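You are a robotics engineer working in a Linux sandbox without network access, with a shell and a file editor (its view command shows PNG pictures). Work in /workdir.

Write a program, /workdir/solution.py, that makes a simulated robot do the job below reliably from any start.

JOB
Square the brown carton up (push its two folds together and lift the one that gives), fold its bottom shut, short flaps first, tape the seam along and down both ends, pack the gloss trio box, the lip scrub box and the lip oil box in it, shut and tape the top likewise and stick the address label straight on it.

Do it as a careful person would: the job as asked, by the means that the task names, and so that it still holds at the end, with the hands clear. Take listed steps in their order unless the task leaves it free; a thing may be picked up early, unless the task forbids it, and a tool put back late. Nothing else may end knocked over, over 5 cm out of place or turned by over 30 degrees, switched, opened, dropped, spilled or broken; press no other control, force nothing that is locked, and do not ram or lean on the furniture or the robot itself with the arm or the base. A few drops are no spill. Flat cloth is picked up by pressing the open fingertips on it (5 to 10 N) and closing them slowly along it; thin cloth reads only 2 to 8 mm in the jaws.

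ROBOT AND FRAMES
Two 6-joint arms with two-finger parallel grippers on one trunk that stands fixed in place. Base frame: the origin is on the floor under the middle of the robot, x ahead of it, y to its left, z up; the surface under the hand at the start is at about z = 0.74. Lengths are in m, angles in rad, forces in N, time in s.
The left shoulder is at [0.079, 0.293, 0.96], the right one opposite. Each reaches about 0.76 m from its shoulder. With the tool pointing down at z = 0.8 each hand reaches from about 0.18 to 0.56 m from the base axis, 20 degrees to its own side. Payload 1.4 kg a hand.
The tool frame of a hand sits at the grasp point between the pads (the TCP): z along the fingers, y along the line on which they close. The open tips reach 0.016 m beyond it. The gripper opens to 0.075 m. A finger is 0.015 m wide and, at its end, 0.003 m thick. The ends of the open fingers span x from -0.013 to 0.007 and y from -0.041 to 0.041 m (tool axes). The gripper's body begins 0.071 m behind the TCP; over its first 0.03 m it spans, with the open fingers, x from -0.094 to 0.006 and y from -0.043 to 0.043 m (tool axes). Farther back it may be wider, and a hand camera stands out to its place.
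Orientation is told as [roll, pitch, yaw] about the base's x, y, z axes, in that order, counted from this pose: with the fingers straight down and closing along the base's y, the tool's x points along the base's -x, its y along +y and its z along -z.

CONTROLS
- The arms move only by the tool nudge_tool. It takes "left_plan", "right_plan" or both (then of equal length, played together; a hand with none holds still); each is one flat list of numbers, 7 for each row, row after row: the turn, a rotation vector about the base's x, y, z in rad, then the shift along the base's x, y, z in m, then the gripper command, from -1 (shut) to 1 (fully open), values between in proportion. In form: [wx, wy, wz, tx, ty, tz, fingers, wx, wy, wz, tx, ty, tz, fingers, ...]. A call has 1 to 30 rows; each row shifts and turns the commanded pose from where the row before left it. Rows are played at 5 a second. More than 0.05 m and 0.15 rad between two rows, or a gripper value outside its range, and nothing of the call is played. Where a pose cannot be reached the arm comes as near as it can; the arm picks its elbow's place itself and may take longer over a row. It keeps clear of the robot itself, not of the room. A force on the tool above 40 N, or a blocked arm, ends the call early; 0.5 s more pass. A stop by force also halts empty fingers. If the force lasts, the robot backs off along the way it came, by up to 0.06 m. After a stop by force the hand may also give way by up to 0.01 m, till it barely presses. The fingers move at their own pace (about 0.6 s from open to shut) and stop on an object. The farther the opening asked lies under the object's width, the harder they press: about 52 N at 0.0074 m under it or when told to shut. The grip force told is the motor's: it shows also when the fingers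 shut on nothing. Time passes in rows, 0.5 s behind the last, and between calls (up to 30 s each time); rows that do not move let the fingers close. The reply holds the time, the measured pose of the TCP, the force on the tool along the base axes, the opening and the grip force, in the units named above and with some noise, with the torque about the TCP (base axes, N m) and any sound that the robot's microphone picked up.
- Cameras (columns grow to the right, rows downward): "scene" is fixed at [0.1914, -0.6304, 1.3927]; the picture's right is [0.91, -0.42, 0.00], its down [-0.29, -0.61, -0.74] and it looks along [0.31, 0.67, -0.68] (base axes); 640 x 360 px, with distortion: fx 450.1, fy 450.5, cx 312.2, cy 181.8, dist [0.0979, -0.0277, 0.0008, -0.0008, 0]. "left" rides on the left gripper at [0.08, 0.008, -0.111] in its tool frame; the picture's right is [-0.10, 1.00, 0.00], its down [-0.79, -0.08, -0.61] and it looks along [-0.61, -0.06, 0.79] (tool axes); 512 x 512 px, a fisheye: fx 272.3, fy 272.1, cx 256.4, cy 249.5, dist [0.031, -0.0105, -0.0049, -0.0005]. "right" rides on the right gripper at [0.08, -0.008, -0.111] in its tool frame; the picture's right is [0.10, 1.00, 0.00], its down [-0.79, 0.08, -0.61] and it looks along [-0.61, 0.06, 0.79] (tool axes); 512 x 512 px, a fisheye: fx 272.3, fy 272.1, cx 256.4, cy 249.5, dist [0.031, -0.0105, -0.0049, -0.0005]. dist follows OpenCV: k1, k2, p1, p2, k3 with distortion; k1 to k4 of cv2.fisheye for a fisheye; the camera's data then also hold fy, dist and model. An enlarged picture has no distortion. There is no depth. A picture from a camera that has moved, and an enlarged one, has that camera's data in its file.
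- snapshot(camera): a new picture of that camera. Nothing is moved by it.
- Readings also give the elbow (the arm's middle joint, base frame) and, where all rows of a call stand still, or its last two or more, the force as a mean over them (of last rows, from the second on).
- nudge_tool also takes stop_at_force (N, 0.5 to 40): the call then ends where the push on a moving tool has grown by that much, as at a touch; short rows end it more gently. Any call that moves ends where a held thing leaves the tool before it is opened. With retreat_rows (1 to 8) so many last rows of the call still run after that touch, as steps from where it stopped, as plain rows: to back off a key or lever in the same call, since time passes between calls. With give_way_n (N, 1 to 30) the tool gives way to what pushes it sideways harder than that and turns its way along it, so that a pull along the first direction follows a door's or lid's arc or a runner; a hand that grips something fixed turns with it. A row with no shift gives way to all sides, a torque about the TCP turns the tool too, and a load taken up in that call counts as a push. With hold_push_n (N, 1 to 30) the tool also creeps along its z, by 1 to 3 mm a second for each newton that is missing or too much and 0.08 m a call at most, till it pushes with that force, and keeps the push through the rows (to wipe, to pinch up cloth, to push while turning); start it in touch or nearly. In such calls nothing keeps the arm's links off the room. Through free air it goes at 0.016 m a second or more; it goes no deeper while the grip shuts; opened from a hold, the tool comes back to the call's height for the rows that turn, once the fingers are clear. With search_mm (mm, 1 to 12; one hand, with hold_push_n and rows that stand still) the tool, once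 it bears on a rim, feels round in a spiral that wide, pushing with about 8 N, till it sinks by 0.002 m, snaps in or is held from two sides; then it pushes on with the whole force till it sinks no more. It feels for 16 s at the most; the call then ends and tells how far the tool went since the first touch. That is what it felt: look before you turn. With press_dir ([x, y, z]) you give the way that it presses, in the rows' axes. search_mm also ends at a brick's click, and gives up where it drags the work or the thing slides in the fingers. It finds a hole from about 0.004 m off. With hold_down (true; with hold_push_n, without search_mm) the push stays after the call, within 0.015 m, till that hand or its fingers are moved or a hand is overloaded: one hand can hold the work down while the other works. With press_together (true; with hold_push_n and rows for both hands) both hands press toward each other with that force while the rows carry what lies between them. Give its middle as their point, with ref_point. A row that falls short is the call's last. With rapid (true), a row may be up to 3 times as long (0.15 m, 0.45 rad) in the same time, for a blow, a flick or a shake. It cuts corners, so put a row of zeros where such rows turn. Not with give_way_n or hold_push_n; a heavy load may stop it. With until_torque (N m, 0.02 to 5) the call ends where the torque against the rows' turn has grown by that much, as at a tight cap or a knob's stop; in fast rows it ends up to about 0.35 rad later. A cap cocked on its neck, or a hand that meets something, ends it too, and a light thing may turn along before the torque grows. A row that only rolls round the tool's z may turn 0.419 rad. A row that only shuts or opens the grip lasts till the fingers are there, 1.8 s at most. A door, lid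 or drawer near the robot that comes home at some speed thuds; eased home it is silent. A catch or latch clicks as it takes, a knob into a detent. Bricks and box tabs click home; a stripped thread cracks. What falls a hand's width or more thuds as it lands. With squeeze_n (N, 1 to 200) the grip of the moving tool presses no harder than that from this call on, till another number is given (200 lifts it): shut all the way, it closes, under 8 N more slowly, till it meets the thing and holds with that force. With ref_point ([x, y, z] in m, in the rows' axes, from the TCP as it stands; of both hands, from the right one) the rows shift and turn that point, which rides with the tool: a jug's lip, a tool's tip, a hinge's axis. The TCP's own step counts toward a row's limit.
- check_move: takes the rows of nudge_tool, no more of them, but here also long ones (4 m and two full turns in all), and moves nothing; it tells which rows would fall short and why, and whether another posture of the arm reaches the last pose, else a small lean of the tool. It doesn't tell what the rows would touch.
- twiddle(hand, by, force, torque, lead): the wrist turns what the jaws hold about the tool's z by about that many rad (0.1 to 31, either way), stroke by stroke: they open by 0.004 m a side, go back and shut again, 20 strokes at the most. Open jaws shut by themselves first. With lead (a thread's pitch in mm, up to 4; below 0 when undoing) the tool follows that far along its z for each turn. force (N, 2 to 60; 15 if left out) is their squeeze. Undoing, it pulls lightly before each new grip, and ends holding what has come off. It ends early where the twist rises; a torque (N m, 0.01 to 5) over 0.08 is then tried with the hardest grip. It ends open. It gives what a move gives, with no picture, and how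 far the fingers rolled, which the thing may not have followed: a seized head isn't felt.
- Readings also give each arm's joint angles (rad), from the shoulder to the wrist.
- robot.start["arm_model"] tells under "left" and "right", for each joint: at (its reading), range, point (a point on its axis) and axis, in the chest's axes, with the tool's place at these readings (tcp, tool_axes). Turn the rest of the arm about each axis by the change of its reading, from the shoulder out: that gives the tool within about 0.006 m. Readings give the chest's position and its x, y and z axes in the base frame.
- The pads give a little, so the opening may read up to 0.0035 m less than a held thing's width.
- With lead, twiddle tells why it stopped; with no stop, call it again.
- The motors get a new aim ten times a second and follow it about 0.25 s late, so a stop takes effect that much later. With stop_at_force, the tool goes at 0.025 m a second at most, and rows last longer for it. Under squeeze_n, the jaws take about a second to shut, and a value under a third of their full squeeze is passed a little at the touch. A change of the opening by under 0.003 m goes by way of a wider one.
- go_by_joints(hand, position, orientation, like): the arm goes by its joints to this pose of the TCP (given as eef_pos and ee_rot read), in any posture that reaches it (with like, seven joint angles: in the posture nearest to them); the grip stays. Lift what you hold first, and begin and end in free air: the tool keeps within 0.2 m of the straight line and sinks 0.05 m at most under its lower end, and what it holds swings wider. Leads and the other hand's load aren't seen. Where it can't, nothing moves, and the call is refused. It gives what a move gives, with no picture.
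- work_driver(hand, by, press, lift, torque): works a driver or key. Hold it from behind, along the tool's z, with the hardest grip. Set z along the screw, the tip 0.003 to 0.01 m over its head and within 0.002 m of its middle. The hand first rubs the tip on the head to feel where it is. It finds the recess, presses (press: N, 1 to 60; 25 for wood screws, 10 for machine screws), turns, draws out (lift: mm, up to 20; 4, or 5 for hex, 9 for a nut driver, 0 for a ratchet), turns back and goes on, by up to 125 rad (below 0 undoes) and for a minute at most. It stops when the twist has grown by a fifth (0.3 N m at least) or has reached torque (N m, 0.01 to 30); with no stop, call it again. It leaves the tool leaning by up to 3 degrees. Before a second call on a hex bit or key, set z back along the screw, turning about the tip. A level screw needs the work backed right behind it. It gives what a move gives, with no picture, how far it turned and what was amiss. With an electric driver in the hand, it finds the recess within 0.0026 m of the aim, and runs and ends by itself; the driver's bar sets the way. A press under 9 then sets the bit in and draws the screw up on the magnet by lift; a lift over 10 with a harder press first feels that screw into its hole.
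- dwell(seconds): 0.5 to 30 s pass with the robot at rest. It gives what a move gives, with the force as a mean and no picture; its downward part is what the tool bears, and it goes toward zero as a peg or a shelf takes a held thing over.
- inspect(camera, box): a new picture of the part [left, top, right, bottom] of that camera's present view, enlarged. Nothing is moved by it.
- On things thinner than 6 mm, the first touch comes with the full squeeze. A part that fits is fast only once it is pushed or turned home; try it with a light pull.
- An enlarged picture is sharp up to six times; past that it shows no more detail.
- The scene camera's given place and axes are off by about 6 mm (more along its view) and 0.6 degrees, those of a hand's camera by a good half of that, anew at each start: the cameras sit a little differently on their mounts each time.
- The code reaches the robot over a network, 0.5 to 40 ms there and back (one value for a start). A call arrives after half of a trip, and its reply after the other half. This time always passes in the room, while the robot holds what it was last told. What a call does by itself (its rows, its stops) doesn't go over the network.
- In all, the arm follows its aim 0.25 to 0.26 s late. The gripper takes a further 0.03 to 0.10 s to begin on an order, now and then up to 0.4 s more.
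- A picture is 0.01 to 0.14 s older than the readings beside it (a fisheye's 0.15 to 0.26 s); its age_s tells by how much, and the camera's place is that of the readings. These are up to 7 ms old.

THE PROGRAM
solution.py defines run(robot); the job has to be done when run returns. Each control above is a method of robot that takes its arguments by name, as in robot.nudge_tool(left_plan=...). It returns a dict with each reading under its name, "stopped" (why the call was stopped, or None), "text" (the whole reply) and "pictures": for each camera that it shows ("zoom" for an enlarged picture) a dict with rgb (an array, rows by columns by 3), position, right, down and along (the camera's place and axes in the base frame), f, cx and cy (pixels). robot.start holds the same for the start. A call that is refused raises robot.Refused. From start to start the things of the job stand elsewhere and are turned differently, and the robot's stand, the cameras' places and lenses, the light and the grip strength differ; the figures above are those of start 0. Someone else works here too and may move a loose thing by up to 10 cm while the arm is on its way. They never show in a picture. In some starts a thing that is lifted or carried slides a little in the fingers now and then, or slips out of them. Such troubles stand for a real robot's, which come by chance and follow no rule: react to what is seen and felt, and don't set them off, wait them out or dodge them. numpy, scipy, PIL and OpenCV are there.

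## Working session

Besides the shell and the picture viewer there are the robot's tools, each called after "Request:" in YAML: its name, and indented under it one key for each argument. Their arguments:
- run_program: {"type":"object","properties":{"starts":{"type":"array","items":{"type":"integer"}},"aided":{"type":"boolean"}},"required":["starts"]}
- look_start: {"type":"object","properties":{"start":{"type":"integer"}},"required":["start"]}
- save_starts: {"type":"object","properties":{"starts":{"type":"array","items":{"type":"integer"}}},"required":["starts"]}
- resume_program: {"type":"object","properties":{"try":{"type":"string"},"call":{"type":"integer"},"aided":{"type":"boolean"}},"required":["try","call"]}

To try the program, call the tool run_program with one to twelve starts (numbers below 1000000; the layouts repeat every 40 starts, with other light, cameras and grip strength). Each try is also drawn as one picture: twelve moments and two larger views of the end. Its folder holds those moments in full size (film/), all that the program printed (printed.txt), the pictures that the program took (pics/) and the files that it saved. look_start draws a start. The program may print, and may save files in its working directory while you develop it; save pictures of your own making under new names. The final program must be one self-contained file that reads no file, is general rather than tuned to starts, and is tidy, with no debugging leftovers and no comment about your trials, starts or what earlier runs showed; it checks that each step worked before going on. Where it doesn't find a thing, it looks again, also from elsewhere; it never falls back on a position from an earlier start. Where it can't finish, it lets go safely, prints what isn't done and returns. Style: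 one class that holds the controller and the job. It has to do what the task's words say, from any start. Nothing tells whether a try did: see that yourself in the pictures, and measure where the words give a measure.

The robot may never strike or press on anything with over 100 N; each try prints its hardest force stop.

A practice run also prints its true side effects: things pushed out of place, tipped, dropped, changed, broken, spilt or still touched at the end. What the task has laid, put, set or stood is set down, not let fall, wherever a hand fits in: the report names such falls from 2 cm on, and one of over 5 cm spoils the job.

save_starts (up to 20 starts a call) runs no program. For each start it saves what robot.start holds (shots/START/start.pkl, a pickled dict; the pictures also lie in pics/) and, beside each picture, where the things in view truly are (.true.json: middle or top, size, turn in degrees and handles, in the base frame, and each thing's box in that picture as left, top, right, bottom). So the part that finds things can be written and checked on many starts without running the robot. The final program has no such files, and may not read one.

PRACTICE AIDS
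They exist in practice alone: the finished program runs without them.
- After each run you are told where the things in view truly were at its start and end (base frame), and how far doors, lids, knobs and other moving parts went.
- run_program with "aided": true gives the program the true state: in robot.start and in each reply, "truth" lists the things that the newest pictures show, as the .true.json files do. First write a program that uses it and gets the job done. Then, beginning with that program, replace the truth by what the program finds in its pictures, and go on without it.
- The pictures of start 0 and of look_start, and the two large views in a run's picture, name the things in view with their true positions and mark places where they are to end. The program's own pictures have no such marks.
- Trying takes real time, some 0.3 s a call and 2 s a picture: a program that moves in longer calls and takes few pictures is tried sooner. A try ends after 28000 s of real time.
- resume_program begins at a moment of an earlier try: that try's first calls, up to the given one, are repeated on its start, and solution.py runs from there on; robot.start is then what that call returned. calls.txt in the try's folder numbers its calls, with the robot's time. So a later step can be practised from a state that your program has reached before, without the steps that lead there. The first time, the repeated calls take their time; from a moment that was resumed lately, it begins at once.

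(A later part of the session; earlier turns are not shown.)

Request:
run_program:
  starts: [120,121,123,125,132,133,135,137,138,139,140,142]
  aided: true

```text
start 120: the program ran to its end; ended at 1621 s after 726 calls; force stops 0; side effects: none; picture: runs/055_start120/film.png
truly, at the start (base frame, m): brown carton middle [0.449, -0.051, 0.742], turned -96.0 degrees; gloss trio box middle [0.356, 0.224, 0.753], turned 102.0 degrees; brown carton inside top [0.404, -0.046, 0.823], turned -96.0 degrees; lip scrub box middle [0.492, 0.42, 0.76], turned 101.0 degrees; lip oil box middle [0.598, 0.068, 0.756], turned -23.0 degrees; address label middle [0.602, 0.258, 0.815], turned -55.0 degrees; brown carton front bottom flap middle [0.358, -0.042, 0.742], turned to 0.0 degrees (shut 90.0, open 0.0); brown carton left bottom flap middle [0.365, -0.012, 0.748], turned to 0.0 degrees (shut 90.0, open 0.0); brown carton back bottom flap middle [0.342, -0.201, 0.751], turned to 0.0 degrees (shut 90.0, open 0.0); brown carton left wall middle [0.452, -0.021, 0.748], turned to 2.0 degrees (shut 90.0, open 0.0); brown carton back wall middle [0.433, -0.21, 0.751], turned to 178.0 degrees (shut 90.0, open 0.0); label feeder middle [0.623, 0.273, 0.777], turned -55.0 degrees; brown carton left top flap middle [0.539, -0.029, 0.748], turned to 0.0 degrees (shut 90.0, open 0.0); brown carton front top flap middle [0.54, -0.06, 0.742], turned to 0.0 degrees (shut 90.0, open 0.0); brown carton back top flap middle [0.524, -0.219, 0.751], turned to 0.0 degrees (shut 90.0, open 0.0)
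truly, at the end (base frame, m): brown carton middle [0.386, -0.11, 0.792], turned 144.0 degrees; address label middle [0.447, -0.016, 0.845], turned -127.0 degrees; red tape gun middle [0.446, -0.428, 0.769], turned 2.0 degrees; brown carton right top flap middle [0.375, 0.001, 0.838], turned to 91.9 degrees (shut 90.0, open 0.0); brown carton right wall middle [0.342, 0.024, 0.792], turned to 87.7 degrees (shut 90.0, open 0.0); brown carton back top flap middle [0.454, -0.007, 0.843], turned to 90.3 degrees (shut 90.0, open 0.0); brown carton back wall middle [0.478, 0.026, 0.792], turned to 92.3 degrees (shut 90.0, open 0.0); brown carton front top flap middle [0.41, -0.077, 0.843], turned to 90.2 degrees (shut 90.0, open 0.0); label feeder middle [0.623, 0.273, 0.777], turned -55.0 degrees; brown carton left top flap middle [0.489, -0.085, 0.837], turned to 93.2 degrees (shut 90.0, open 0.0); brown carton left wall middle [0.522, -0.108, 0.792], turned to 87.7 degrees (shut 90.0, open 0.0); brown carton front bottom flap middle [0.41, -0.077, 0.742], turned to 90.0 degrees (shut 90.0, open 0.0)
truly, parts that move: brown carton front bottom flap turns from 90 (shut) to 0 (open) degrees: 0 at the start, -0.3 to 90.4 on the way, 90 at the end; brown carton left bottom flap turns from 90 (shut) to 0 (open) degrees: 0 at the start, 0 to 159.1 on the way, 89.7 at the end; brown carton back bottom flap turns from 90 (shut) to 0 (open) degrees: 0 at the start, -1.8 to 90.4 on the way, 90 at the end; brown carton left wall turns from 90 (shut) to 0 (open) degrees: 2 at the start, 2 to 135 on the way, 87.7 at the end; brown carton back wall turns from 90 (shut) to 0 (open) degrees: 178 at the start, 45 to 178 on the way, 92.3 at the end; brown carton left top flap turns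 from 90 (shut) to 0 (open) degrees: 0 at the start, -0.4 to 153.9 on the way, 93.2 at the end; brown carton front top flap turns from 90 (shut) to 0 (open) degrees: 0 at the start, -1 to 90.4 on the way, 90.2 at the end; brown carton back top flap turns from 90 (shut) to 0 (open) degrees: 0 at the start, -1.1 to 90.4 on the way, 90.3 at the end
Trying to fold the bottom's long flaps: the long flaps spring back too far.

start 121: the program ran to its end; ended at 2052 s after 883 calls; force stops 0; side effects: none; picture: runs/055_start121/film.png
truly, at the start (base frame, m): brown carton middle [0.484, -0.186, 0.742], turned -53.0 degrees; gloss trio box middle [0.476, 0.091, 0.753], turned -19.0 degrees; brown carton inside top [0.448, -0.213, 0.823], turned -53.0 degrees; lip scrub box middle [0.491, 0.247, 0.76], turned -56.0 degrees; lip oil box middle [0.536, 0.359, 0.756], turned -99.0 degrees; address label middle [0.639, 0.096, 0.815], turned -99.0 degrees; brown carton left bottom flap middle [0.396, -0.216, 0.748], turned to 0.0 degrees (shut 90.0, open 0.0); brown carton front bottom flap middle [0.411, -0.242, 0.742], turned to 0.0 degrees (shut 90.0, open 0.0); brown carton left wall middle [0.465, -0.162, 0.748], turned to 2.0 degrees (shut 90.0, open 0.0); brown carton left top flap middle [0.535, -0.109, 0.748], turned to 0.0 degrees (shut 90.0, open 0.0); brown carton front top flap middle [0.556, -0.131, 0.742], turned to 0.0 degrees (shut 90.0, open 0.0); brown carton back bottom flap middle [0.508, -0.369, 0.751], turned to 0.0 degrees (shut 90.0, open 0.0); brown carton back wall middle [0.581, -0.313, 0.751], turned to 178.0 degrees (shut 90.0, open 0.0); label feeder middle [0.664, 0.092, 0.777], turned -99.0 degrees; brown carton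 right bottom flap middle [0.53, -0.39, 0.745], turned to -0.0 degrees (shut 90.0, open 0.0); brown carton back top flap middle [0.653, -0.258, 0.751], turned to 0.0 degrees (shut 90.0, open 0.0)
truly, at the end (base frame, m): brown carton middle [0.368, -0.154, 0.792], turned 143.0 degrees; address label middle [0.434, -0.059, 0.845], turned -127.0 degrees; brown carton front top flap middle [0.392, -0.121, 0.843], turned to 90.3 degrees (shut 90.0, open 0.0); brown carton left top flap middle [0.471, -0.13, 0.836], turned to 94.0 degrees (shut 90.0, open 0.0); brown carton right top flap middle [0.358, -0.043, 0.838], turned to 92.3 degrees (shut 90.0, open 0.0); red tape gun middle [0.516, -0.564, 0.769], turned -7.0 degrees; brown carton right wall middle [0.324, -0.02, 0.792], turned to 87.8 degrees (shut 90.0, open 0.0); brown carton back top flap middle [0.436, -0.052, 0.843], turned to 90.1 degrees (shut 90.0, open 0.0); brown carton left wall middle [0.504, -0.153, 0.792], turned to 87.8 degrees (shut 90.0, open 0.0); brown carton back wall middle [0.461, -0.019, 0.792], turned to 92.2 degrees (shut 90.0, open 0.0); brown carton front bottom flap middle [0.392, -0.121, 0.742], turned to 90.0 degrees (shut 90.0, open 0.0)
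truly, parts that move: brown carton left bottom flap turns from 90 (shut) to 0 (open) degrees: 0 at the start, -1 to 160.6 on the way, 89.7 at the end; brown carton front bottom flap turns from 90 (shut) to 0 (open) degrees: 0 at the start, -1.5 to 90.6 on the way, 90 at the end; brown carton left wall turns from 90 (shut) to 0 (open) degrees: 2 at the start, 2 to 135 on the way, 87.8 at the end; brown carton left top flap turns from 90 (shut) to 0 (open) degrees: 0 at the start, 0 to 155 on the way, 94 at the end; brown carton front top flap turns from 90 (shut) to 0 (open) degrees: 0 at the start, -1.5 to 90.4 on the way, 90.3 at the end; brown carton back bottom flap turns from 90 (shut) to 0 (open) degrees: 0 at the start, -10.3 to 90.4 on the way, 90 at the end; brown carton back wall turns from 90 (shut) to 0 (open) degrees: 178 at the start, 45 to 178 on the way, 92.2 at the end; brown carton right bottom flap turns from 90 (shut) to 0 (open) degrees: -0 at the start, -0 to 155.9 on the way, 89.7 at the end
Trying to square the carton up: the carton does not stay square.
Trying to square the carton up: the carton does not stay square.
Trying to stand the carton bottom up: the carton does not stand up.
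Trying to stand the carton bottom up: the carton does not stand up.

start 123: the program ran to its end; ended at 399 s after 194 calls; force stops 0; side effects: none; picture: runs/055_start123/film.png
truly, at the start (base frame, m): brown carton middle [0.43, -0.187, 0.742], turned -63.0 degrees; gloss trio box middle [0.305, 0.0, 0.753], turned 30.0 degrees; brown carton inside top [0.391, -0.207, 0.823], turned -63.0 degrees; lip scrub box middle [0.507, 0.222, 0.76], turned 118.0 degrees; lip oil box middle [0.195, 0.151, 0.756], turned -105.0 degrees; address label middle [0.486, 0.099, 0.815], turned -94.0 degrees; brown carton left bottom flap middle [0.339, -0.2, 0.748], turned to 0.0 degrees (shut 90.0, open 0.0); brown carton front bottom flap middle [0.349, -0.229, 0.742], turned to 0.0 degrees (shut 90.0, open 0.0); brown carton left wall middle [0.417, -0.16, 0.748], turned to 2.0 degrees (shut 90.0, open 0.0); brown carton left top flap middle [0.494, -0.12, 0.748], turned to 0.0 degrees (shut 90.0, open 0.0); brown carton front top flap middle [0.512, -0.145, 0.742], turned to 0.0 degrees (shut 90.0, open 0.0); brown carton back bottom flap middle [0.423, -0.371, 0.751], turned to 0.0 degrees (shut 90.0, open 0.0); brown carton back wall middle [0.504, -0.329, 0.751], turned to 178.0 degrees (shut 90.0, open 0.0); brown carton back top flap middle [0.585, -0.287, 0.751], turned to 0.0 degrees (shut 90.0, open 0.0); label feeder middle [0.512, 0.097, 0.777], turned -94.0 degrees; red tape gun middle [0.333, -0.558, 0.769], turned 9.0 degrees
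truly, at the end (base frame, m): brown carton middle [0.316, -0.145, 0.742], turned -92.0 degrees; gloss trio box middle [0.345, 0.266, 0.753], turned 173.0 degrees; brown carton inside top [0.271, -0.144, 0.823], turned -92.0 degrees; lip scrub box middle [0.507, 0.222, 0.76], turned 118.0 degrees; address label middle [0.486, 0.099, 0.815], turned -94.0 degrees; brown carton right wall middle [0.308, -0.335, 0.745], turned to 2.0 degrees (shut 90.0, open 0.0); brown carton back wall middle [0.309, -0.305, 0.751], turned to 178.0 degrees (shut 90.0, open 0.0); red tape gun middle [0.333, -0.558, 0.769], turned 9.0 degrees; brown carton back bottom flap middle [0.218, -0.302, 0.751], turned to 0.0 degrees (shut 90.0, open 0.0); brown carton right top flap middle [0.396, -0.339, 0.745], turned to 0.0 degrees (shut 90.0, open 0.0); brown carton back top flap middle [0.401, -0.309, 0.751], turned to 0.0 degrees (shut 90.0, open 0.0); label feeder middle [0.512, 0.097, 0.777], turned -94.0 degrees; brown carton front bottom flap middle [0.224, -0.142, 0.742], turned to 0.1 degrees (shut 90.0, open 0.0); brown carton front top flap middle [0.407, -0.149, 0.742], turned to 0.0 degrees (shut 90.0, open 0.0); brown carton left wall middle [0.317, -0.115, 0.748], turned to 2.0 degrees (shut 90.0, open 0.0); brown carton left bottom flap middle [0.229, -0.112, 0.748], turned to 0.0 degrees (shut 90.0, open 0.0)
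truly, parts that move: brown carton left bottom flap turns from 90 (shut) to 0 (open) degrees: 0 at the start, 0 to 0 on the way, 0 at the end; brown carton front bottom flap turns from 90 (shut) to 0 (open) degrees: 0 at the start, 0 to 0.1 on the way, 0.1 at the end; brown carton left wall turns from 90 (shut) to 0 (open) degrees: 2 at the start, 2 to 2 on the way, 2 at the end; brown carton left top flap turns from 90 (shut) to 0 (open) degrees: 0 at the start, 0 to 0 on the way, 0 at the end; brown carton front top flap turns from 90 (shut) to 0 (open) degrees: 0 at the start, 0 to 0 on the way, 0 at the end; brown carton back bottom flap turns from 90 (shut) to 0 (open) degrees: 0 at the start, 0 to 0 on the way, 0 at the end; brown carton back wall turns from 90 (shut) to 0 (open) degrees: 178 at the start, 178 to 178 on the way, 178 at the end; brown carton back top flap turns from 90 (shut) to 0 (open) degrees: 0 at the start, 0 to 0 on the way, 0 at the end
Trying to square the carton up: the right arm cannot reach its place.
Trying to square the carton up: the right arm cannot reach its place.
Trying to square the carton up: the right arm cannot reach its place.
Not done: square the carton up; stand the carton bottom up; fold the bottom's short flaps; fold the bottom's long flaps; tape the bottom; turn the carton over; pack the gloss trio box; pack the lip scrub box; pack the lip oil box; fold the top's short flaps; fold the top's long flaps; tape the top; put the tape gun back; stick the label on

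start 125: the program ran to its end; ended at 2094 s after 958 calls; force stops 0; side effects: none; picture: runs/055_start125/film.png
truly, at the start (base frame, m): gloss trio box middle [0.425, 0.046, 0.753], turned -35.0 degrees; brown carton inside top [0.413, -0.134, 0.823], turned -98.0 degrees; lip scrub box middle [0.273, 0.024, 0.76], turned 167.0 degrees; lip oil box middle [0.445, 0.183, 0.756], turned 49.0 degrees; address label middle [0.593, 0.163, 0.815], turned -66.0 degrees; brown carton front bottom flap middle [0.366, -0.127, 0.742], turned to 0.0 degrees (shut 90.0, open 0.0); brown carton left bottom flap middle [0.375, -0.098, 0.748], turned to 0.0 degrees (shut 90.0, open 0.0); brown carton back bottom flap middle [0.343, -0.285, 0.751], turned to 0.0 degrees (shut 90.0, open 0.0); brown carton left wall middle [0.461, -0.111, 0.748], turned to 2.0 degrees (shut 90.0, open 0.0); brown carton back wall middle [0.434, -0.299, 0.751], turned to 178.0 degrees (shut 90.0, open 0.0); brown carton right bottom flap middle [0.343, -0.316, 0.745], turned to -0.0 degrees (shut 90.0, open 0.0); brown carton right wall middle [0.43, -0.329, 0.745], turned to 2.0 degrees (shut 90.0, open 0.0); brown carton left top flap middle [0.548, -0.123, 0.748], turned to 0.0 degrees (shut 90.0, open 0.0); brown carton front top flap middle [0.547, -0.153, 0.742], turned to 0.0 degrees (shut 90.0, open 0.0); brown carton back top flap middle [0.524, -0.312, 0.751], turned to 0.0 degrees (shut 90.0, open 0.0); brown carton right top flap middle [0.516, -0.341, 0.745], turned to -0.0 degrees (shut 90.0, open 0.0)
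truly, at the end (base frame, m): brown carton middle [0.382, -0.17, 0.792], turned 145.0 degrees; address label middle [0.447, -0.077, 0.845], turned -125.0 degrees; red tape gun middle [0.436, -0.478, 0.769], turned 5.0 degrees; brown carton front top flap middle [0.406, -0.137, 0.843], turned to 90.3 degrees (shut 90.0, open 0.0); brown carton left top flap middle [0.485, -0.143, 0.836], turned to 94.3 degrees (shut 90.0, open 0.0); brown carton right top flap middle [0.369, -0.06, 0.838], turned to 92.0 degrees (shut 90.0, open 0.0); brown carton right wall middle [0.335, -0.038, 0.792], turned to 88.2 degrees (shut 90.0, open 0.0); label feeder middle [0.617, 0.174, 0.777], turned -66.0 degrees; brown carton back top flap middle [0.448, -0.066, 0.843], turned to 90.3 degrees (shut 90.0, open 0.0); brown carton left wall middle [0.519, -0.165, 0.792], turned to 88.2 degrees (shut 90.0, open 0.0); brown carton back wall middle [0.472, -0.033, 0.792], turned to 91.8 degrees (shut 90.0, open 0.0); brown carton front bottom flap middle [0.406, -0.137, 0.742], turned to 90.0 degrees (shut 90.0, open 0.0)
truly, parts that move: brown carton front bottom flap turns from 90 (shut) to 0 (open) degrees: 0 at the start, -1.1 to 90.5 on the way, 90 at the end; brown carton left bottom flap turns from 90 (shut) to 0 (open) degrees: 0 at the start, 0 to 157.3 on the way, 89.7 at the end; brown carton back bottom flap turns from 90 (shut) to 0 (open) degrees: 0 at the start, -7.8 to 90.4 on the way, 90 at the end; brown carton left wall turns from 90 (shut) to 0 (open) degrees: 2 at the start, 2 to 135 on the way, 88.2 at the end; brown carton back wall turns from 90 (shut) to 0 (open) degrees: 178 at the start, 45 to 178 on the way, 91.8 at the end; brown carton right bottom flap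 turns from 90 (shut) to 0 (open) degrees: -0 at the start, -0 to 152.2 on the way, 89.7 at the end; brown carton right wall turns from 90 (shut) to 0 (open) degrees: 2 at the start, 2 to 135 on the way, 88.2 at the end; brown carton left top flap turns from 90 (shut) to 0 (open) degrees: 0 at the start, -0.8 to 155.5 on the way, 94.3 at the end
Trying to stand the carton bottom up: the carton is not seen clearly.
Trying to tape the bottom: a move was stopped (stopped in row 12 (right hand): the held thing left the tool; the commanded pose is now the measured one).
Trying to tape the top: the tape gun has slipped out of the jaws.

start 132: the program ran to its end; ended at 1196 s after 558 calls; force stops 0; side effects: none; picture: runs/055_start132/film.png
truly, at the start (base frame, m): gloss trio box middle [0.253, -0.016, 0.753], turned -151.0 degrees; brown carton inside top [0.426, -0.106, 0.823], turned -125.0 degrees; lip scrub box middle [0.378, 0.294, 0.76], turned 49.0 degrees; lip oil box middle [0.533, 0.29, 0.756], turned 59.0 degrees; address label middle [0.537, 0.074, 0.815], turned -78.0 degrees; brown carton back bottom flap middle [0.296, -0.21, 0.751], turned to 0.0 degrees (shut 90.0, open 0.0); brown carton right bottom flap middle [0.282, -0.237, 0.745], turned to -0.0 degrees (shut 90.0, open 0.0); brown carton front bottom flap middle [0.388, -0.079, 0.742], turned to 0.0 degrees (shut 90.0, open 0.0); brown carton back wall middle [0.371, -0.262, 0.751], turned to 178.0 degrees (shut 90.0, open 0.0); brown carton left bottom flap middle [0.408, -0.056, 0.748], turned to 0.0 degrees (shut 90.0, open 0.0); brown carton right wall middle [0.354, -0.287, 0.745], turned to 2.0 degrees (shut 90.0, open 0.0); brown carton left wall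 middle [0.48, -0.106, 0.748], turned to 2.0 degrees (shut 90.0, open 0.0); label feeder middle [0.563, 0.08, 0.777], turned -78.0 degrees; brown carton back top flap middle [0.446, -0.314, 0.751], turned to 0.0 degrees (shut 90.0, open 0.0); brown carton right top flap middle [0.426, -0.337, 0.745], turned to -0.0 degrees (shut 90.0, open 0.0); brown carton front top flap middle [0.538, -0.183, 0.742], turned to 0.0 degrees (shut 90.0, open 0.0)
truly, at the end (base frame, m): brown carton middle [0.355, -0.243, 0.871], turned -27.0 degrees; gloss trio box middle [0.308, 0.228, 0.753], turned 164.0 degrees; brown carton inside top [0.392, -0.17, 0.916], turned -27.0 degrees; lip scrub box middle [0.378, 0.295, 0.76], turned 50.0 degrees; lip oil box middle [0.533, 0.29, 0.756], turned 59.0 degrees; address label middle [0.537, 0.074, 0.815], turned -78.0 degrees; brown carton front bottom flap middle [0.373, -0.206, 0.922], turned to 90.4 degrees (shut 90.0, open 0.0); brown carton right bottom flap middle [0.458, -0.202, 0.917], turned to 92.0 degrees (shut 90.0, open 0.0); brown carton left bottom flap middle [0.33, -0.14, 0.914], turned to 95.8 degrees (shut 90.0, open 0.0); red tape gun middle [0.392, -0.529, 0.769], turned 32.0 degrees; brown carton front top flap middle [0.355, -0.242, 0.78], turned to 1.3 degrees (shut 90.0, open 0.0); brown carton right wall middle [0.494, -0.221, 0.871], turned to 87.9 degrees (shut 90.0, open 0.0); brown carton back bottom flap middle [0.415, -0.135, 0.922], turned to 90.3 degrees (shut 90.0, open 0.0); brown carton left wall middle [0.294, -0.12, 0.871], turned to 87.9 degrees (shut 90.0, open 0.0); brown carton right top flap middle [0.494, -0.221, 0.784], turned to 0.1 degrees (shut 90.0, open 0.0); brown carton back wall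 middle [0.433, -0.099, 0.871], turned to 92.1 degrees (shut 90.0, open 0.0)
truly, parts that move: brown carton back bottom flap turns from 90 (shut) to 0 (open) degrees: 0 at the start, -2.6 to 90.4 on the way, 90.3 at the end; brown carton right bottom flap turns from 90 (shut) to 0 (open) degrees: -0 at the start, -0 to 152.9 on the way, 92 at the end; brown carton front bottom flap turns from 90 (shut) to 0 (open) degrees: 0 at the start, 0 to 90.5 on the way, 90.4 at the end; brown carton back wall turns from 90 (shut) to 0 (open) degrees: 178 at the start, 45 to 178 on the way, 92.1 at the end; brown carton left bottom flap turns from 90 (shut) to 0 (open) degrees: 0 at the start, 0 to 159.4 on the way, 95.8 at the end; brown carton right wall turns from 90 (shut) to 0 (open) degrees: 2 at the start, 2 to 135 on the way, 87.9 at the end; brown carton left wall turns from 90 (shut) to 0 (open) degrees: 2 at the start, 2 to 135 on the way, 87.9 at the end; brown carton back top flap turns from 90 (shut) to 0 (open) degrees: 0 at the start, -7 to 4.1 on the way, 0.3 at the end
Trying to fold the bottom's long flaps: the long flaps spring back too far.
Trying to fold the bottom's long flaps: the long flaps spring back too far.
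Trying to tape the bottom: a move was stopped (stopped in row 7 (left hand): the arm was blocked (hand on something outside); the commanded pose is now the measured one).
Trying to tape the bottom: a move was stopped (stopped in row 7 (left hand): the arm was blocked (hand on something outside); the commanded pose is now the measured one).
Trying to tape the bottom: a move was stopped (stopped in row 7 (left hand): the arm was blocked (hand on something outside); the commanded pose is now the measured one).
Not done: tape the bottom; turn the carton over; pack the gloss trio box; pack the lip scrub box; pack the lip oil box; fold the top's short flaps; fold the top's long flaps; tape the top; put the tape gun back; stick the label on

start 133: the program ran to its end; ended at 1711 s after 773 calls; force stops 0; side effects: none; picture: runs/055_start133/film.png
truly, at the start (base frame, m): gloss trio box middle [0.215, 0.161, 0.753], turned 165.0 degrees; brown carton inside top [0.303, -0.061, 0.823], turned -121.0 degrees; lip scrub box middle [0.456, 0.367, 0.76], turned -174.0 degrees; lip oil box middle [0.311, 0.344, 0.756], turned 140.0 degrees; address label middle [0.489, 0.168, 0.815], turned -117.0 degrees; brown carton left bottom flap middle [0.282, -0.013, 0.748], turned to 0.0 degrees (shut 90.0, open 0.0); brown carton front bottom flap middle [0.263, -0.037, 0.742], turned to 0.0 degrees (shut 90.0, open 0.0); brown carton left wall middle [0.357, -0.058, 0.748], turned to 2.0 degrees (shut 90.0, open 0.0); brown carton back bottom flap middle [0.181, -0.174, 0.751], turned to 0.0 degrees (shut 90.0, open 0.0); brown carton left top flap middle [0.432, -0.103, 0.748], turned to 0.0 degrees (shut 90.0, open 0.0); brown carton back wall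 middle [0.26, -0.221, 0.751], turned to 178.0 degrees (shut 90.0, open 0.0); brown carton front top flap middle [0.42, -0.131, 0.742], turned to 0.0 degrees (shut 90.0, open 0.0); brown carton right wall middle [0.244, -0.247, 0.745], turned to 2.0 degrees (shut 90.0, open 0.0); brown carton back top flap middle [0.338, -0.268, 0.751], turned to 0.0 degrees (shut 90.0, open 0.0); brown carton right top flap middle [0.319, -0.292, 0.745], turned to -0.0 degrees (shut 90.0, open 0.0); label feeder middle [0.513, 0.156, 0.777], turned -117.0 degrees
truly, at the end (base frame, m): brown carton middle [0.379, -0.158, 0.792], turned 146.0 degrees; address label middle [0.438, -0.06, 0.845], turned -123.0 degrees; red tape gun middle [0.343, -0.471, 0.769], turned -6.0 degrees; label feeder middle [0.516, 0.171, 0.777], turned -121.0 degrees; brown carton front top flap middle [0.402, -0.125, 0.843], turned to 90.1 degrees (shut 90.0, open 0.0); brown carton right top flap middle [0.363, -0.048, 0.839], turned to 90.2 degrees (shut 90.0, open 0.0); brown carton right wall middle [0.329, -0.027, 0.792], turned to 87.9 degrees (shut 90.0, open 0.0); brown carton left top flap middle [0.481, -0.129, 0.837], turned to 92.6 degrees (shut 90.0, open 0.0); brown carton back top flap middle [0.442, -0.053, 0.843], turned to 90.3 degrees (shut 90.0, open 0.0); brown carton back wall middle [0.465, -0.019, 0.792], turned to 92.1 degrees (shut 90.0, open 0.0); brown carton left wall middle [0.515, -0.151, 0.792], turned to 87.9 degrees (shut 90.0, open 0.0)
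truly, parts that move: brown carton left bottom flap turns from 90 (shut) to 0 (open) degrees: 0 at the start, 0 to 154.3 on the way, 89.7 at the end; brown carton front bottom flap turns from 90 (shut) to 0 (open) degrees: 0 at the start, -1.1 to 90.4 on the way, 90 at the end; brown carton left wall turns from 90 (shut) to 0 (open) degrees: 2 at the start, 2 to 135 on the way, 87.9 at the end; brown carton back bottom flap turns from 90 (shut) to 0 (open) degrees: 0 at the start, -3.8 to 90.4 on the way, 90 at the end; brown carton left top flap turns from 90 (shut) to 0 (open) degrees: 0 at the start, -0.5 to 153.1 on the way, 92.6 at the end; brown carton back wall turns from 90 (shut) to 0 (open) degrees: 178 at the start, 45 to 178 on the way, 92.1 at the end; brown carton front top flap turns from 90 (shut) to 0 (open) degrees: 0 at the start, -0.3 to 90.4 on the way, 90.1 at the end; brown carton right wall turns from 90 (shut) to 0 (open) degrees: 2 at the start, 2 to 135 on the way, 87.9 at the end
Trying to fold the bottom's long flaps: the long flaps spring back too far.
Trying to fold the top's short flaps: a short flap does not go down.

start 135: the program ran to its end; ended at 1916 s after 868 calls; force stops 1, the hardest at 40 N; side effects: none; picture: runs/055_start135/film.png
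truly, at the start (base frame, m): brown carton middle [0.325, -0.1, 0.742], turned -110.0 degrees; gloss trio box middle [0.364, 0.097, 0.753], turned 31.0 degrees; brown carton inside top [0.283, -0.085, 0.823], turned -110.0 degrees; lip scrub box middle [0.436, 0.309, 0.76], turned -126.0 degrees; lip oil box middle [0.268, 0.234, 0.756], turned -141.0 degrees; address label middle [0.484, 0.148, 0.815], turned -96.0 degrees; brown carton left wall middle [0.335, -0.071, 0.748], turned to 2.0 degrees (shut 90.0, open 0.0); brown carton left bottom flap middle [0.253, -0.042, 0.748], turned to 0.0 degrees (shut 90.0, open 0.0); brown carton left top flap middle [0.417, -0.101, 0.748], turned to 0.0 degrees (shut 90.0, open 0.0); brown carton front bottom flap middle [0.239, -0.069, 0.742], turned to 0.0 degrees (shut 90.0, open 0.0); brown carton front top flap middle [0.411, -0.131, 0.742], turned to 0.0 degrees (shut 90.0, open 0.0); brown carton back wall middle [0.271, -0.25, 0.751], turned to 178.0 degrees (shut 90.0, open 0.0); brown carton back bottom flap middle [0.185, -0.22, 0.751], turned to 0.0 degrees (shut 90.0, open 0.0); brown carton back top flap middle [0.357, -0.281, 0.751], turned to 0.0 degrees (shut 90.0, open 0.0); brown carton right wall middle [0.261, -0.279, 0.745], turned to 2.0 degrees (shut 90.0, open 0.0); brown carton right bottom flap middle [0.179, -0.249, 0.745], turned to -0.0 degrees (shut 90.0, open 0.0)
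truly, at the end (base frame, m): brown carton middle [0.312, -0.066, 0.792], turned 88.0 degrees; gloss trio box middle [0.368, -0.073, 0.76], turned -100.0 degrees; lip scrub box middle [0.357, -0.06, 0.793], turned -99.0 degrees; lip oil box middle [0.424, -0.078, 0.763], turned 84.0 degrees; address label middle [0.484, 0.148, 0.815], turned -96.0 degrees; red tape gun middle [0.366, -0.479, 0.769], turned 36.0 degrees; brown carton left top flap middle [0.39, -0.177, 0.88], turned to 1.3 degrees (shut 90.0, open 0.0); brown carton right top flap middle [0.398, 0.045, 0.88], turned to 1.3 degrees (shut 90.0, open 0.0); brown carton left wall middle [0.39, -0.178, 0.792], turned to 87.7 degrees (shut 90.0, open 0.0); brown carton right wall middle [0.398, 0.046, 0.792], turned to 87.7 degrees (shut 90.0, open 0.0); label feeder middle [0.51, 0.145, 0.777], turned -96.0 degrees; brown carton front top flap middle [0.316, -0.066, 0.884], turned to 5.2 degrees (shut 90.0, open 0.0); brown carton left bottom flap middle [0.39, -0.137, 0.745], turned to 89.7 degrees (shut 90.0, open 0.0); brown carton right bottom flap middle [0.398, 0.005, 0.745], turned to 89.7 degrees (shut 90.0, open 0.0); brown carton back top flap middle [0.476, -0.066, 0.884], turned to 0.1 degrees (shut 90.0, open 0.0); brown carton front bottom flap middle [0.353, -0.068, 0.742], turned to 90.0 degrees (shut 90.0, open 0.0)
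truly, parts that move: brown carton left wall turns from 90 (shut) to 0 (open) degrees: 2 at the start, 2 to 135 on the way, 87.7 at the end; brown carton left bottom flap turns from 90 (shut) to 0 (open) degrees: 0 at the start, 0 to 156.1 on the way, 89.7 at the end; brown carton left top flap turns from 90 (shut) to 0 (open) degrees: 0 at the start, -0.8 to 2.2 on the way, 1.3 at the end; brown carton front bottom flap turns from 90 (shut) to 0 (open) degrees: 0 at the start, -1.3 to 90.4 on the way, 90 at the end; brown carton front top flap turns from 90 (shut) to 0 (open) degrees: 0 at the start, -1.5 to 17.9 on the way, 5.2 at the end; brown carton back wall turns from 90 (shut) to 0 (open) degrees: 178 at the start, 45 to 178 on the way, 92.3 at the end; brown carton back bottom flap turns from 90 (shut) to 0 (open) degrees: 0 at the start, -0.7 to 90.4 on the way, 90 at the end; brown carton back top flap turns from 90 (shut) to 0 (open) degrees: 0 at the start, -8.6 to 3.9 on the way, 0.1 at the end
Trying to fold the bottom's long flaps: the long flaps spring back too far.
Trying to fold the bottom's long flaps: the long flaps spring back too far.
Trying to tape the bottom: a move was stopped (stopped in row 30 (right hand): the arm was blocked; the commanded pose is now the measured one).
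Not done: the tape has gaps.
Trying to turn the carton over: a move was stopped (stopped in row 14 (left hand): the force on the tool passed its limit at 40 N (the readings are from after the stop); the commanded pose is now the measured one).
Trying to fold the top's short flaps: a short flap does not go down.
Trying to fold the top's short flaps: a short flap does not go down.
Trying to fold the top's short flaps: a short flap does not go down.
Not done: fold the top's short flaps; fold the top's long flaps; tape the top; put the tape gun back; stick the label on

start 137: the program ran to its end; ended at 1603 s after 733 calls; force stops 0; side effects: none; picture: runs/055_start137/film.png
truly, at the start (base frame, m): gloss trio box middle [0.454, 0.128, 0.753], turned -91.0 degrees; brown carton inside top [0.489, -0.166, 0.823], turned -109.0 degrees; lip scrub box middle [0.618, 0.225, 0.76], turned -46.0 degrees; lip oil box middle [0.463, 0.256, 0.756], turned -45.0 degrees; address label middle [0.686, 0.094, 0.815], turned -85.0 degrees; brown carton back bottom flap middle [0.394, -0.302, 0.751], turned to 0.0 degrees (shut 90.0, open 0.0); brown carton front bottom flap middle [0.444, -0.151, 0.742], turned to 0.0 degrees (shut 90.0, open 0.0); brown carton left bottom flap middle [0.458, -0.124, 0.748], turned to 0.0 degrees (shut 90.0, open 0.0); brown carton right bottom flap middle [0.388, -0.332, 0.745], turned to -0.0 degrees (shut 90.0, open 0.0); brown carton back wall middle [0.48, -0.332, 0.751], turned to 178.0 degrees (shut 90.0, open 0.0); brown carton left wall middle [0.541, -0.151, 0.748], turned to 2.0 degrees (shut 90.0, open 0.0); brown carton right wall middle [0.47, -0.36, 0.745], turned to 2.0 degrees (shut 90.0, open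 0.0); brown carton back top flap middle [0.567, -0.361, 0.751], turned to 0.0 degrees (shut 90.0, open 0.0); brown carton front top flap middle [0.618, -0.209, 0.742], turned to 0.0 degrees (shut 90.0, open 0.0); brown carton left top flap middle [0.623, -0.179, 0.748], turned to 0.0 degrees (shut 90.0, open 0.0); brown carton right top flap middle [0.553, -0.388, 0.745], turned to -0.0 degrees (shut 90.0, open 0.0)
truly, at the end (base frame, m): brown carton middle [0.412, -0.179, 0.792], turned 146.0 degrees; address label middle [0.472, -0.086, 0.845], turned -124.0 degrees; brown carton front top flap middle [0.435, -0.145, 0.843], turned to 90.4 degrees (shut 90.0, open 0.0); brown carton left top flap middle [0.515, -0.15, 0.837], turned to 93.2 degrees (shut 90.0, open 0.0); red tape gun middle [0.524, -0.565, 0.769], turned 10.0 degrees; brown carton right top flap middle [0.398, -0.07, 0.838], turned to 92.1 degrees (shut 90.0, open 0.0); brown carton right wall middle [0.364, -0.048, 0.792], turned to 89.0 degrees (shut 90.0, open 0.0); brown carton left wall middle [0.55, -0.172, 0.792], turned to 89.0 degrees (shut 90.0, open 0.0); brown carton back top flap middle [0.478, -0.075, 0.843], turned to 90.4 degrees (shut 90.0, open 0.0); brown carton back wall middle [0.501, -0.041, 0.792], turned to 91.0 degrees (shut 90.0, open 0.0)
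truly, parts that move: brown carton back bottom flap turns from 90 (shut) to 0 (open) degrees: 0 at the start, -4 to 90.5 on the way, 90 at the end; brown carton front bottom flap turns from 90 (shut) to 0 (open) degrees: 0 at the start, -1.5 to 90.6 on the way, 90 at the end; brown carton left bottom flap turns from 90 (shut) to 0 (open) degrees: 0 at the start, 0 to 157.1 on the way, 89.7 at the end; brown carton right bottom flap turns from 90 (shut) to 0 (open) degrees: -0 at the start, -0 to 154.5 on the way, 89.7 at the end; brown carton back wall turns from 90 (shut) to 0 (open) degrees: 178 at the start, 45 to 178 on the way, 91 at the end; brown carton left wall turns from 90 (shut) to 0 (open) degrees: 2 at the start, 2 to 135 on the way, 89 at the end; brown carton right wall turns from 90 (shut) to 0 (open) degrees: 2 at the start, 2 to 135 on the way, 89 at the end; brown carton back top flap turns from 90 (shut) to 0 (open) degrees: 0 at the start, -2.3 to 90.4 on the way, 90.4 at the end
Trying to make room: the gloss trio box is not in the jaws.
Trying to tape the top: a move was stopped (stopped in row 7 (left hand): the arm was blocked (hand on something outside); the commanded pose is now the measured one).

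start 138: the program ran to its end; ended at 1045 s after 510 calls; force stops 0; side effects: none; picture: runs/055_start138/film.png
truly, at the start (base frame, m): brown carton middle [0.489, -0.156, 0.742], turned -79.0 degrees; gloss trio box middle [0.366, 0.065, 0.753], turned 1.0 degrees; brown carton inside top [0.445, -0.165, 0.823], turned -79.0 degrees; lip scrub box middle [0.351, 0.159, 0.76], turned 87.0 degrees; lip oil box middle [0.61, 0.286, 0.756], turned -161.0 degrees; address label middle [0.635, 0.141, 0.815], turned -78.0 degrees; brown carton left bottom flap middle [0.397, -0.144, 0.748], turned to 0.0 degrees (shut 90.0, open 0.0); brown carton front bottom flap middle [0.399, -0.174, 0.742], turned to 0.0 degrees (shut 90.0, open 0.0); brown carton left wall middle [0.483, -0.127, 0.748], turned to 2.0 degrees (shut 90.0, open 0.0); brown carton back bottom flap middle [0.431, -0.331, 0.751], turned to 0.0 degrees (shut 90.0, open 0.0); brown carton left top flap middle [0.569, -0.11, 0.748], turned to 0.0 degrees (shut 90.0, open 0.0); brown carton right bottom flap middle [0.44, -0.36, 0.745], turned to -0.0 degrees (shut 90.0, open 0.0); brown carton front top flap middle [0.578, -0.138, 0.742], turned to 0.0 degrees (shut 90.0, open 0.0); brown carton back wall middle [0.52, -0.313, 0.751], turned to 178.0 degrees (shut 90.0, open 0.0); brown carton right wall middle [0.526, -0.343, 0.745], turned to 2.0 degrees (shut 90.0, open 0.0); label feeder middle [0.66, 0.146, 0.777], turned -78.0 degrees
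truly, at the end (base frame, m): brown carton middle [0.365, -0.143, 0.871], turned -34.0 degrees; gloss trio box middle [0.343, 0.362, 0.753], turned 13.0 degrees; brown carton inside top [0.41, -0.075, 0.916], turned -34.0 degrees; lip scrub box middle [0.338, 0.264, 0.76], turned 173.0 degrees; lip oil box middle [0.61, 0.286, 0.756], turned -161.0 degrees; address label middle [0.635, 0.141, 0.815], turned -78.0 degrees; red tape gun middle [0.44, -0.481, 0.769], turned 41.0 degrees; brown carton front bottom flap middle [0.388, -0.109, 0.922], turned to 90.4 degrees (shut 90.0, open 0.0); brown carton left wall middle [0.32, -0.014, 0.871], turned to 87.9 degrees (shut 90.0, open 0.0); brown carton left bottom flap middle [0.353, -0.038, 0.914], turned to 95.8 degrees (shut 90.0, open 0.0); brown carton right bottom flap middle [0.473, -0.115, 0.917], turned to 91.8 degrees (shut 90.0, open 0.0); brown carton back wall middle [0.46, -0.01, 0.871], turned to 92.1 degrees (shut 90.0, open 0.0); brown carton front top flap middle [0.367, -0.14, 0.78], turned to 4.8 degrees (shut 90.0, open 0.0); brown carton back bottom flap middle [0.438, -0.044, 0.922], turned to 90.3 degrees (shut 90.0, open 0.0); brown carton right wall middle [0.506, -0.138, 0.871], turned to 87.9 degrees (shut 90.0, open 0.0); brown carton left top flap middle [0.32, -0.015, 0.784], turned to 0.8 degrees (shut 90.0, open 0.0)
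truly, parts that move: brown carton left bottom flap turns from 90 (shut) to 0 (open) degrees: 0 at the start, 0 to 159.2 on the way, 95.8 at the end; brown carton front bottom flap turns from 90 (shut) to 0 (open) degrees: 0 at the start, -1.7 to 90.5 on the way, 90.4 at the end; brown carton left wall turns from 90 (shut) to 0 (open) degrees: 2 at the start, 2 to 130.4 on the way, 87.9 at the end; brown carton back bottom flap turns from 90 (shut) to 0 (open) degrees: 0 at the start, -2.3 to 90.3 on the way, 90.3 at the end; brown carton left top flap turns from 90 (shut) to 0 (open) degrees: 0 at the start, 0 to 0.9 on the way, 0.8 at the end; brown carton right bottom flap turns from 90 (shut) to 0 (open) degrees: -0 at the start, -0 to 152.3 on the way, 91.8 at the end; brown carton front top flap turns from 90 (shut) to 0 (open) degrees: 0 at the start, -0.9 to 14.2 on the way, 4.8 at the end; brown carton back wall turns from 90 (shut) to 0 (open) degrees: 178 at the start, 49.6 to 178 on the way, 92.1 at the end
Trying to find the things: the flat carton is not seen well enough to gauge the arms.
Trying to fold the bottom's long flaps: the long flaps spring back too far.
Trying to tape the bottom: a move was stopped (stopped in row 11 (right hand): the held thing left the tool; the commanded pose is now the measured one).
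Trying to tape the bottom: a move was stopped (stopped in row 30 (right hand): the arm was blocked; the commanded pose is now the measured one).
Trying to tape the bottom: a move was stopped (stopped in row 5 (right hand): the arm was blocked; the commanded pose is now the measured one).
Not done: tape the bottom; turn the carton over; pack the gloss trio box; pack the lip scrub box; pack the lip oil box; fold the top's short flaps; fold the top's long flaps; tape the top; put the tape gun back; stick the label on

start 139: the program ran to its end; ended at 479 s after 198 calls; force stops 0; side effects: none; picture: runs/055_start139/film.png
truly, at the start (base frame, m): brown carton middle [0.415, -0.136, 0.742], turned -84.0 degrees; gloss trio box middle [0.317, 0.209, 0.753], turned 23.0 degrees; brown carton inside top [0.371, -0.14, 0.823], turned -84.0 degrees; lip scrub box middle [0.55, 0.323, 0.76], turned 13.0 degrees; lip oil box middle [0.592, 0.201, 0.756], turned 9.0 degrees; address label middle [0.586, 0.091, 0.815], turned -91.0 degrees; brown carton left bottom flap middle [0.325, -0.115, 0.748], turned to 0.0 degrees (shut 90.0, open 0.0); brown carton front bottom flap middle [0.324, -0.145, 0.742], turned to 0.0 degrees (shut 90.0, open 0.0); brown carton left wall middle [0.412, -0.106, 0.748], turned to 2.0 degrees (shut 90.0, open 0.0); brown carton back bottom flap middle [0.341, -0.304, 0.751], turned to 0.0 degrees (shut 90.0, open 0.0); brown carton back wall middle [0.432, -0.295, 0.751], turned to 178.0 degrees (shut 90.0, open 0.0); brown carton left top flap middle [0.499, -0.097, 0.748], turned to 0.0 degrees (shut 90.0, open 0.0); brown carton front top flap middle [0.506, -0.126, 0.742], turned to 0.0 degrees (shut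 90.0, open 0.0); brown carton back top flap middle [0.522, -0.285, 0.751], turned to 0.0 degrees (shut 90.0, open 0.0); label feeder middle [0.612, 0.091, 0.777], turned -91.0 degrees
truly, at the end (base frame, m): brown carton middle [0.34, -0.039, 0.742], turned -126.0 degrees; gloss trio box middle [0.317, 0.209, 0.753], turned 23.0 degrees; lip scrub box middle [0.55, 0.323, 0.76], turned 13.0 degrees; lip oil box middle [0.592, 0.201, 0.756], turned 9.0 degrees; address label middle [0.586, 0.091, 0.815], turned -91.0 degrees; brown carton left bottom flap middle [0.336, 0.105, 0.824], turned to -0.0 degrees (shut 90.0, open 0.0); brown carton back bottom flap middle [0.269, 0.018, 0.905], turned to -0.0 degrees (shut 90.0, open 0.0); brown carton right top flap middle [0.348, -0.179, 0.824], turned to -0.0 degrees (shut 90.0, open 0.0); brown carton left wall middle [0.407, 0.054, 0.824], turned to 91.8 degrees (shut 90.0, open 0.0); brown carton back wall middle [0.343, -0.035, 0.905], turned to 88.2 degrees (shut 90.0, open 0.0); brown carton right wall middle [0.277, -0.128, 0.824], turned to 91.8 degrees (shut 90.0, open 0.0); brown carton back top flap middle [0.418, -0.088, 0.906], turned to -1.0 degrees (shut 90.0, open 0.0); red tape gun middle [0.477, -0.604, 0.769], turned 13.0 degrees; brown carton left top flap middle [0.478, 0.002, 0.824], turned to 1.2 degrees (shut 90.0, open 0.0); brown carton front bottom flap middle [0.266, 0.014, 0.742], turned to 1.0 degrees (shut 90.0, open 0.0); brown carton right bottom flap middle [0.206, -0.077, 0.824], turned to 0.0 degrees (shut 90.0, open 0.0)
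truly, parts that move: brown carton left bottom flap turns from 90 (shut) to 0 (open) degrees: 0 at the start, 0 to 0 on the way, -0 at the end; brown carton front bottom flap turns from 90 (shut) to 0 (open) degrees: 0 at the start, 0 to 1.3 on the way, 1 at the end; brown carton left wall turns from 90 (shut) to 0 (open) degrees: 2 at the start, 2 to 135 on the way, 91.8 at the end; brown carton back bottom flap turns from 90 (shut) to 0 (open) degrees: 0 at the start, 0 to 0 on the way, -0 at the end; brown carton back wall turns from 90 (shut) to 0 (open) degrees: 178 at the start, 45 to 178 on the way, 88.2 at the end; brown carton left top flap turns from 90 (shut) to 0 (open) degrees: 0 at the start, 0 to 5.8 on the way, 1.2 at the end; brown carton front top flap turns from 90 (shut) to 0 (open) degrees: 0 at the start, 0 to 0.9 on the way, 0.9 at the end; brown carton back top flap turns from 90 (shut) to 0 (open) degrees: 0 at the start, -2.7 to 0 on the way, -1 at the end
Trying to square the carton up: the carton is not seen clearly.
Trying to square the carton up: the left arm cannot reach a place on its way.
Trying to square the carton up: the left arm cannot reach a place on its way.
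Not done: square the carton up; stand the carton bottom up; fold the bottom's short flaps; fold the bottom's long flaps; tape the bottom; turn the carton over; pack the gloss trio box; pack the lip scrub box; pack the lip oil box; fold the top's short flaps; fold the top's long flaps; tape the top; put the tape gun back; stick the label on

start 140: the program ran to its end; ended at 1292 s after 577 calls; force stops 0; side effects: none; picture: runs/055_start140/film.png
truly, at the start (base frame, m): brown carton middle [0.41, -0.14, 0.742], turned -65.0 degrees; gloss trio box middle [0.302, 0.124, 0.753], turned -69.0 degrees; brown carton inside top [0.37, -0.159, 0.823], turned -65.0 degrees; lip scrub box middle [0.426, 0.282, 0.76], turned 23.0 degrees; lip oil box middle [0.414, 0.069, 0.756], turned -133.0 degrees; address label middle [0.579, 0.173, 0.815], turned -73.0 degrees; brown carton left bottom flap middle [0.318, -0.15, 0.748], turned to 0.0 degrees (shut 90.0, open 0.0); brown carton front bottom flap middle [0.327, -0.179, 0.742], turned to 0.0 degrees (shut 90.0, open 0.0); brown carton left wall middle [0.397, -0.113, 0.748], turned to 2.0 degrees (shut 90.0, open 0.0); brown carton back bottom flap middle [0.395, -0.324, 0.751], turned to 0.0 degrees (shut 90.0, open 0.0); brown carton left top flap middle [0.477, -0.076, 0.748], turned to 0.0 degrees (shut 90.0, open 0.0); brown carton back wall middle [0.477, -0.285, 0.751], turned to 178.0 degrees (shut 90.0, open 0.0); brown carton front top flap middle [0.493, -0.102, 0.742], turned to 0.0 degrees (shut 90.0, open 0.0); brown carton right bottom flap middle [0.411, -0.349, 0.745], turned to -0.0 degrees (shut 90.0, open 0.0); brown carton right wall middle [0.49, -0.313, 0.745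], turned to 2.0 degrees (shut 90.0, open 0.0); brown carton back top flap middle [0.56, -0.247, 0.751], turned to 0.0 degrees (shut 90.0, open 0.0)
truly, at the end (base frame, m): brown carton middle [0.308, 0.0, 0.792], turned 89.0 degrees; gloss trio box middle [0.367, -0.008, 0.76], turned -93.0 degrees; lip scrub box middle [0.359, 0.001, 0.793], turned -1.0 degrees; lip oil box middle [0.427, -0.013, 0.763], turned -89.0 degrees; address label middle [0.579, 0.173, 0.815], turned -73.0 degrees; brown carton right top flap middle [0.393, 0.072, 0.838], turned to 92.2 degrees (shut 90.0, open 0.0); brown carton right wall middle [0.392, 0.113, 0.792], turned to 87.7 degrees (shut 90.0, open 0.0); brown carton front top flap middle [0.307, 0.0, 0.884], turned to -1.1 degrees (shut 90.0, open 0.0); red tape gun middle [0.424, -0.556, 0.769], turned 26.0 degrees; brown carton back top flap middle [0.471, 0.002, 0.884], turned to 0.8 degrees (shut 90.0, open 0.0); brown carton right bottom flap middle [0.393, 0.072, 0.745], turned to 89.7 degrees (shut 90.0, open 0.0); brown carton left wall middle [0.387, -0.111, 0.792], turned to 87.7 degrees (shut 90.0, open 0.0); brown carton left top flap middle [0.386, -0.07, 0.844], turned to 83.0 degrees (shut 90.0, open 0.0); brown carton back wall middle [0.471, 0.002, 0.792], turned to 92.3 degrees (shut 90.0, open 0.0); label feeder middle [0.604, 0.18, 0.777], turned -73.0 degrees; brown carton back bottom flap middle [0.431, 0.003, 0.742], turned to 90.0 degrees (shut 90.0, open 0.0)
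truly, parts that move: brown carton left bottom flap turns from 90 (shut) to 0 (open) degrees: 0 at the start, 0 to 154.3 on the way, 89.7 at the end; brown carton front bottom flap turns from 90 (shut) to 0 (open) degrees: 0 at the start, -0.6 to 90.5 on the way, 90 at the end; brown carton left wall turns from 90 (shut) to 0 (open) degrees: 2 at the start, 2 to 135 on the way, 87.7 at the end; brown carton back bottom flap turns from 90 (shut) to 0 (open) degrees: 0 at the start, 0 to 90.4 on the way, 90 at the end; brown carton left top flap turns from 90 (shut) to 0 (open) degrees: 0 at the start, -0.5 to 136.9 on the way, 83 at the end; brown carton back wall turns from 90 (shut) to 0 (open) degrees: 178 at the start, 45 to 178 on the way, 92.3 at the end; brown carton front top flap turns from 90 (shut) to 0 (open) degrees: 0 at the start, -1.3 to 5.5 on the way, -1.1 at the end; brown carton right bottom flap turns from 90 (shut) to 0 (open) degrees: -0 at the start, -0 to 154 on the way, 89.7 at the end
Trying to fold the top's short flaps: the short flaps do not stay down.
Trying to fold the top's short flaps: the short flaps do not stay down.
Trying to fold the top's short flaps: the short flaps do not stay down.
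Not done: fold the top's short flaps; fold the top's long flaps; tape the top; put the tape gun back; stick the label on

start 142: the program ran to its end; ended at 1028 s after 442 calls; force stops 2, the hardest at 40 N; side effects: none; picture: runs/055_start142/film.png
truly, at the start (base frame, m): gloss trio box middle [0.311, 0.195, 0.753], turned 74.0 degrees; brown carton inside top [0.426, -0.024, 0.823], turned -103.0 degrees; lip scrub box middle [0.453, 0.29, 0.76], turned 32.0 degrees; lip oil box middle [0.478, 0.195, 0.756], turned -178.0 degrees; address label middle [0.643, 0.223, 0.815], turned -94.0 degrees; brown carton back bottom flap middle [0.345, -0.17, 0.751], turned to 0.0 degrees (shut 90.0, open 0.0); brown carton front bottom flap middle [0.381, -0.014, 0.742], turned to 0.0 degrees (shut 90.0, open 0.0); brown carton left bottom flap middle [0.391, 0.015, 0.748], turned to 0.0 degrees (shut 90.0, open 0.0); brown carton back wall middle [0.434, -0.19, 0.751], turned to 178.0 degrees (shut 90.0, open 0.0); brown carton right wall middle [0.427, -0.22, 0.745], turned to 2.0 degrees (shut 90.0, open 0.0); brown carton left wall middle [0.477, -0.005, 0.748], turned to 2.0 degrees (shut 90.0, open 0.0); brown carton back top flap middle [0.523, -0.211, 0.751], turned to 0.0 degrees (shut 90.0, open 0.0); brown carton front top flap middle [0.559, -0.055, 0.742], turned to 0.0 degrees (shut 90.0, open 0.0); brown carton left top flap middle [0.562, -0.025, 0.748], turned to 0.0 degrees (shut 90.0, open 0.0); label feeder middle [0.669, 0.221, 0.777], turned -94.0 degrees
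truly, at the end (base frame, m): brown carton middle [0.211, 0.278, 0.867], turned -82.0 degrees; brown carton inside top [0.29, 0.29, 0.914], turned -82.0 degrees; address label middle [0.643, 0.223, 0.815], turned -94.0 degrees; brown carton back bottom flap middle [0.332, 0.289, 0.921], turned to 90.3 degrees (shut 90.0, open 0.0); brown carton front bottom flap middle [0.25, 0.284, 0.919], turned to 90.3 degrees (shut 90.0, open 0.0); brown carton right bottom flap middle [0.303, 0.216, 0.913], turned to 94.3 degrees (shut 90.0, open 0.0); brown carton left bottom flap middle [0.279, 0.357, 0.913], turned to 94.2 degrees (shut 90.0, open 0.0); brown carton back wall middle [0.374, 0.295, 0.872], turned to 92.4 degrees (shut 90.0, open 0.0); brown carton right wall middle [0.309, 0.176, 0.87], turned to 87.6 degrees (shut 90.0, open 0.0); brown carton left wall middle [0.276, 0.397, 0.869], turned to 87.6 degrees (shut 90.0, open 0.0); brown carton right top flap middle [0.311, 0.174, 0.782], turned to -2.1 degrees (shut 90.0, open 0.0); brown carton front top flap middle [0.213, 0.278, 0.776], turned to -1.2 degrees (shut 90.0, open 0.0); red tape gun middle [0.425, -0.509, 0.769], turned 28.0 degrees; label feeder middle [0.669, 0.221, 0.777], turned -94.0 degrees
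truly, parts that move: brown carton back bottom flap turns from 90 (shut) to 0 (open) degrees: 0 at the start, 0 to 90.5 on the way, 90.3 at the end; brown carton front bottom flap turns from 90 (shut) to 0 (open) degrees: 0 at the start, -0.6 to 90.4 on the way, 90.3 at the end; brown carton left bottom flap turns from 90 (shut) to 0 (open) degrees: 0 at the start, 0 to 156.3 on the way, 94.2 at the end; brown carton back wall turns from 90 (shut) to 0 (open) degrees: 178 at the start, 45 to 178 on the way, 92.4 at the end; brown carton right wall turns from 90 (shut) to 0 (open) degrees: 2 at the start, 2 to 135 on the way, 87.6 at the end; brown carton left wall turns from 90 (shut) to 0 (open) degrees: 2 at the start, 2 to 135 on the way, 87.6 at the end; brown carton back top flap turns from 90 (shut) to 0 (open) degrees: 0 at the start, -1.2 to 9.3 on the way, 1.2 at the end; brown carton front top flap turns from 90 (shut) to 0 (open) degrees: 0 at the start, -7.2 to 5.8 on the way, -1.2 at the end
Trying to tape the bottom: a move was stopped (stopped in row 7 (left hand): the force on the tool passed its limit at 40 N (the readings are from after the stop); the commanded pose is now the measured one).
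Trying to tape the bottom: the right arm cannot reach its place.
Trying to tape the bottom: the two hands find no room for their work.
Not done: tape the bottom; turn the carton over; pack the gloss trio box; pack the lip scrub box; pack the lip oil box; fold the top's short flaps; fold the top's long flaps; tape the top; put the tape gun back; stick the label on
```

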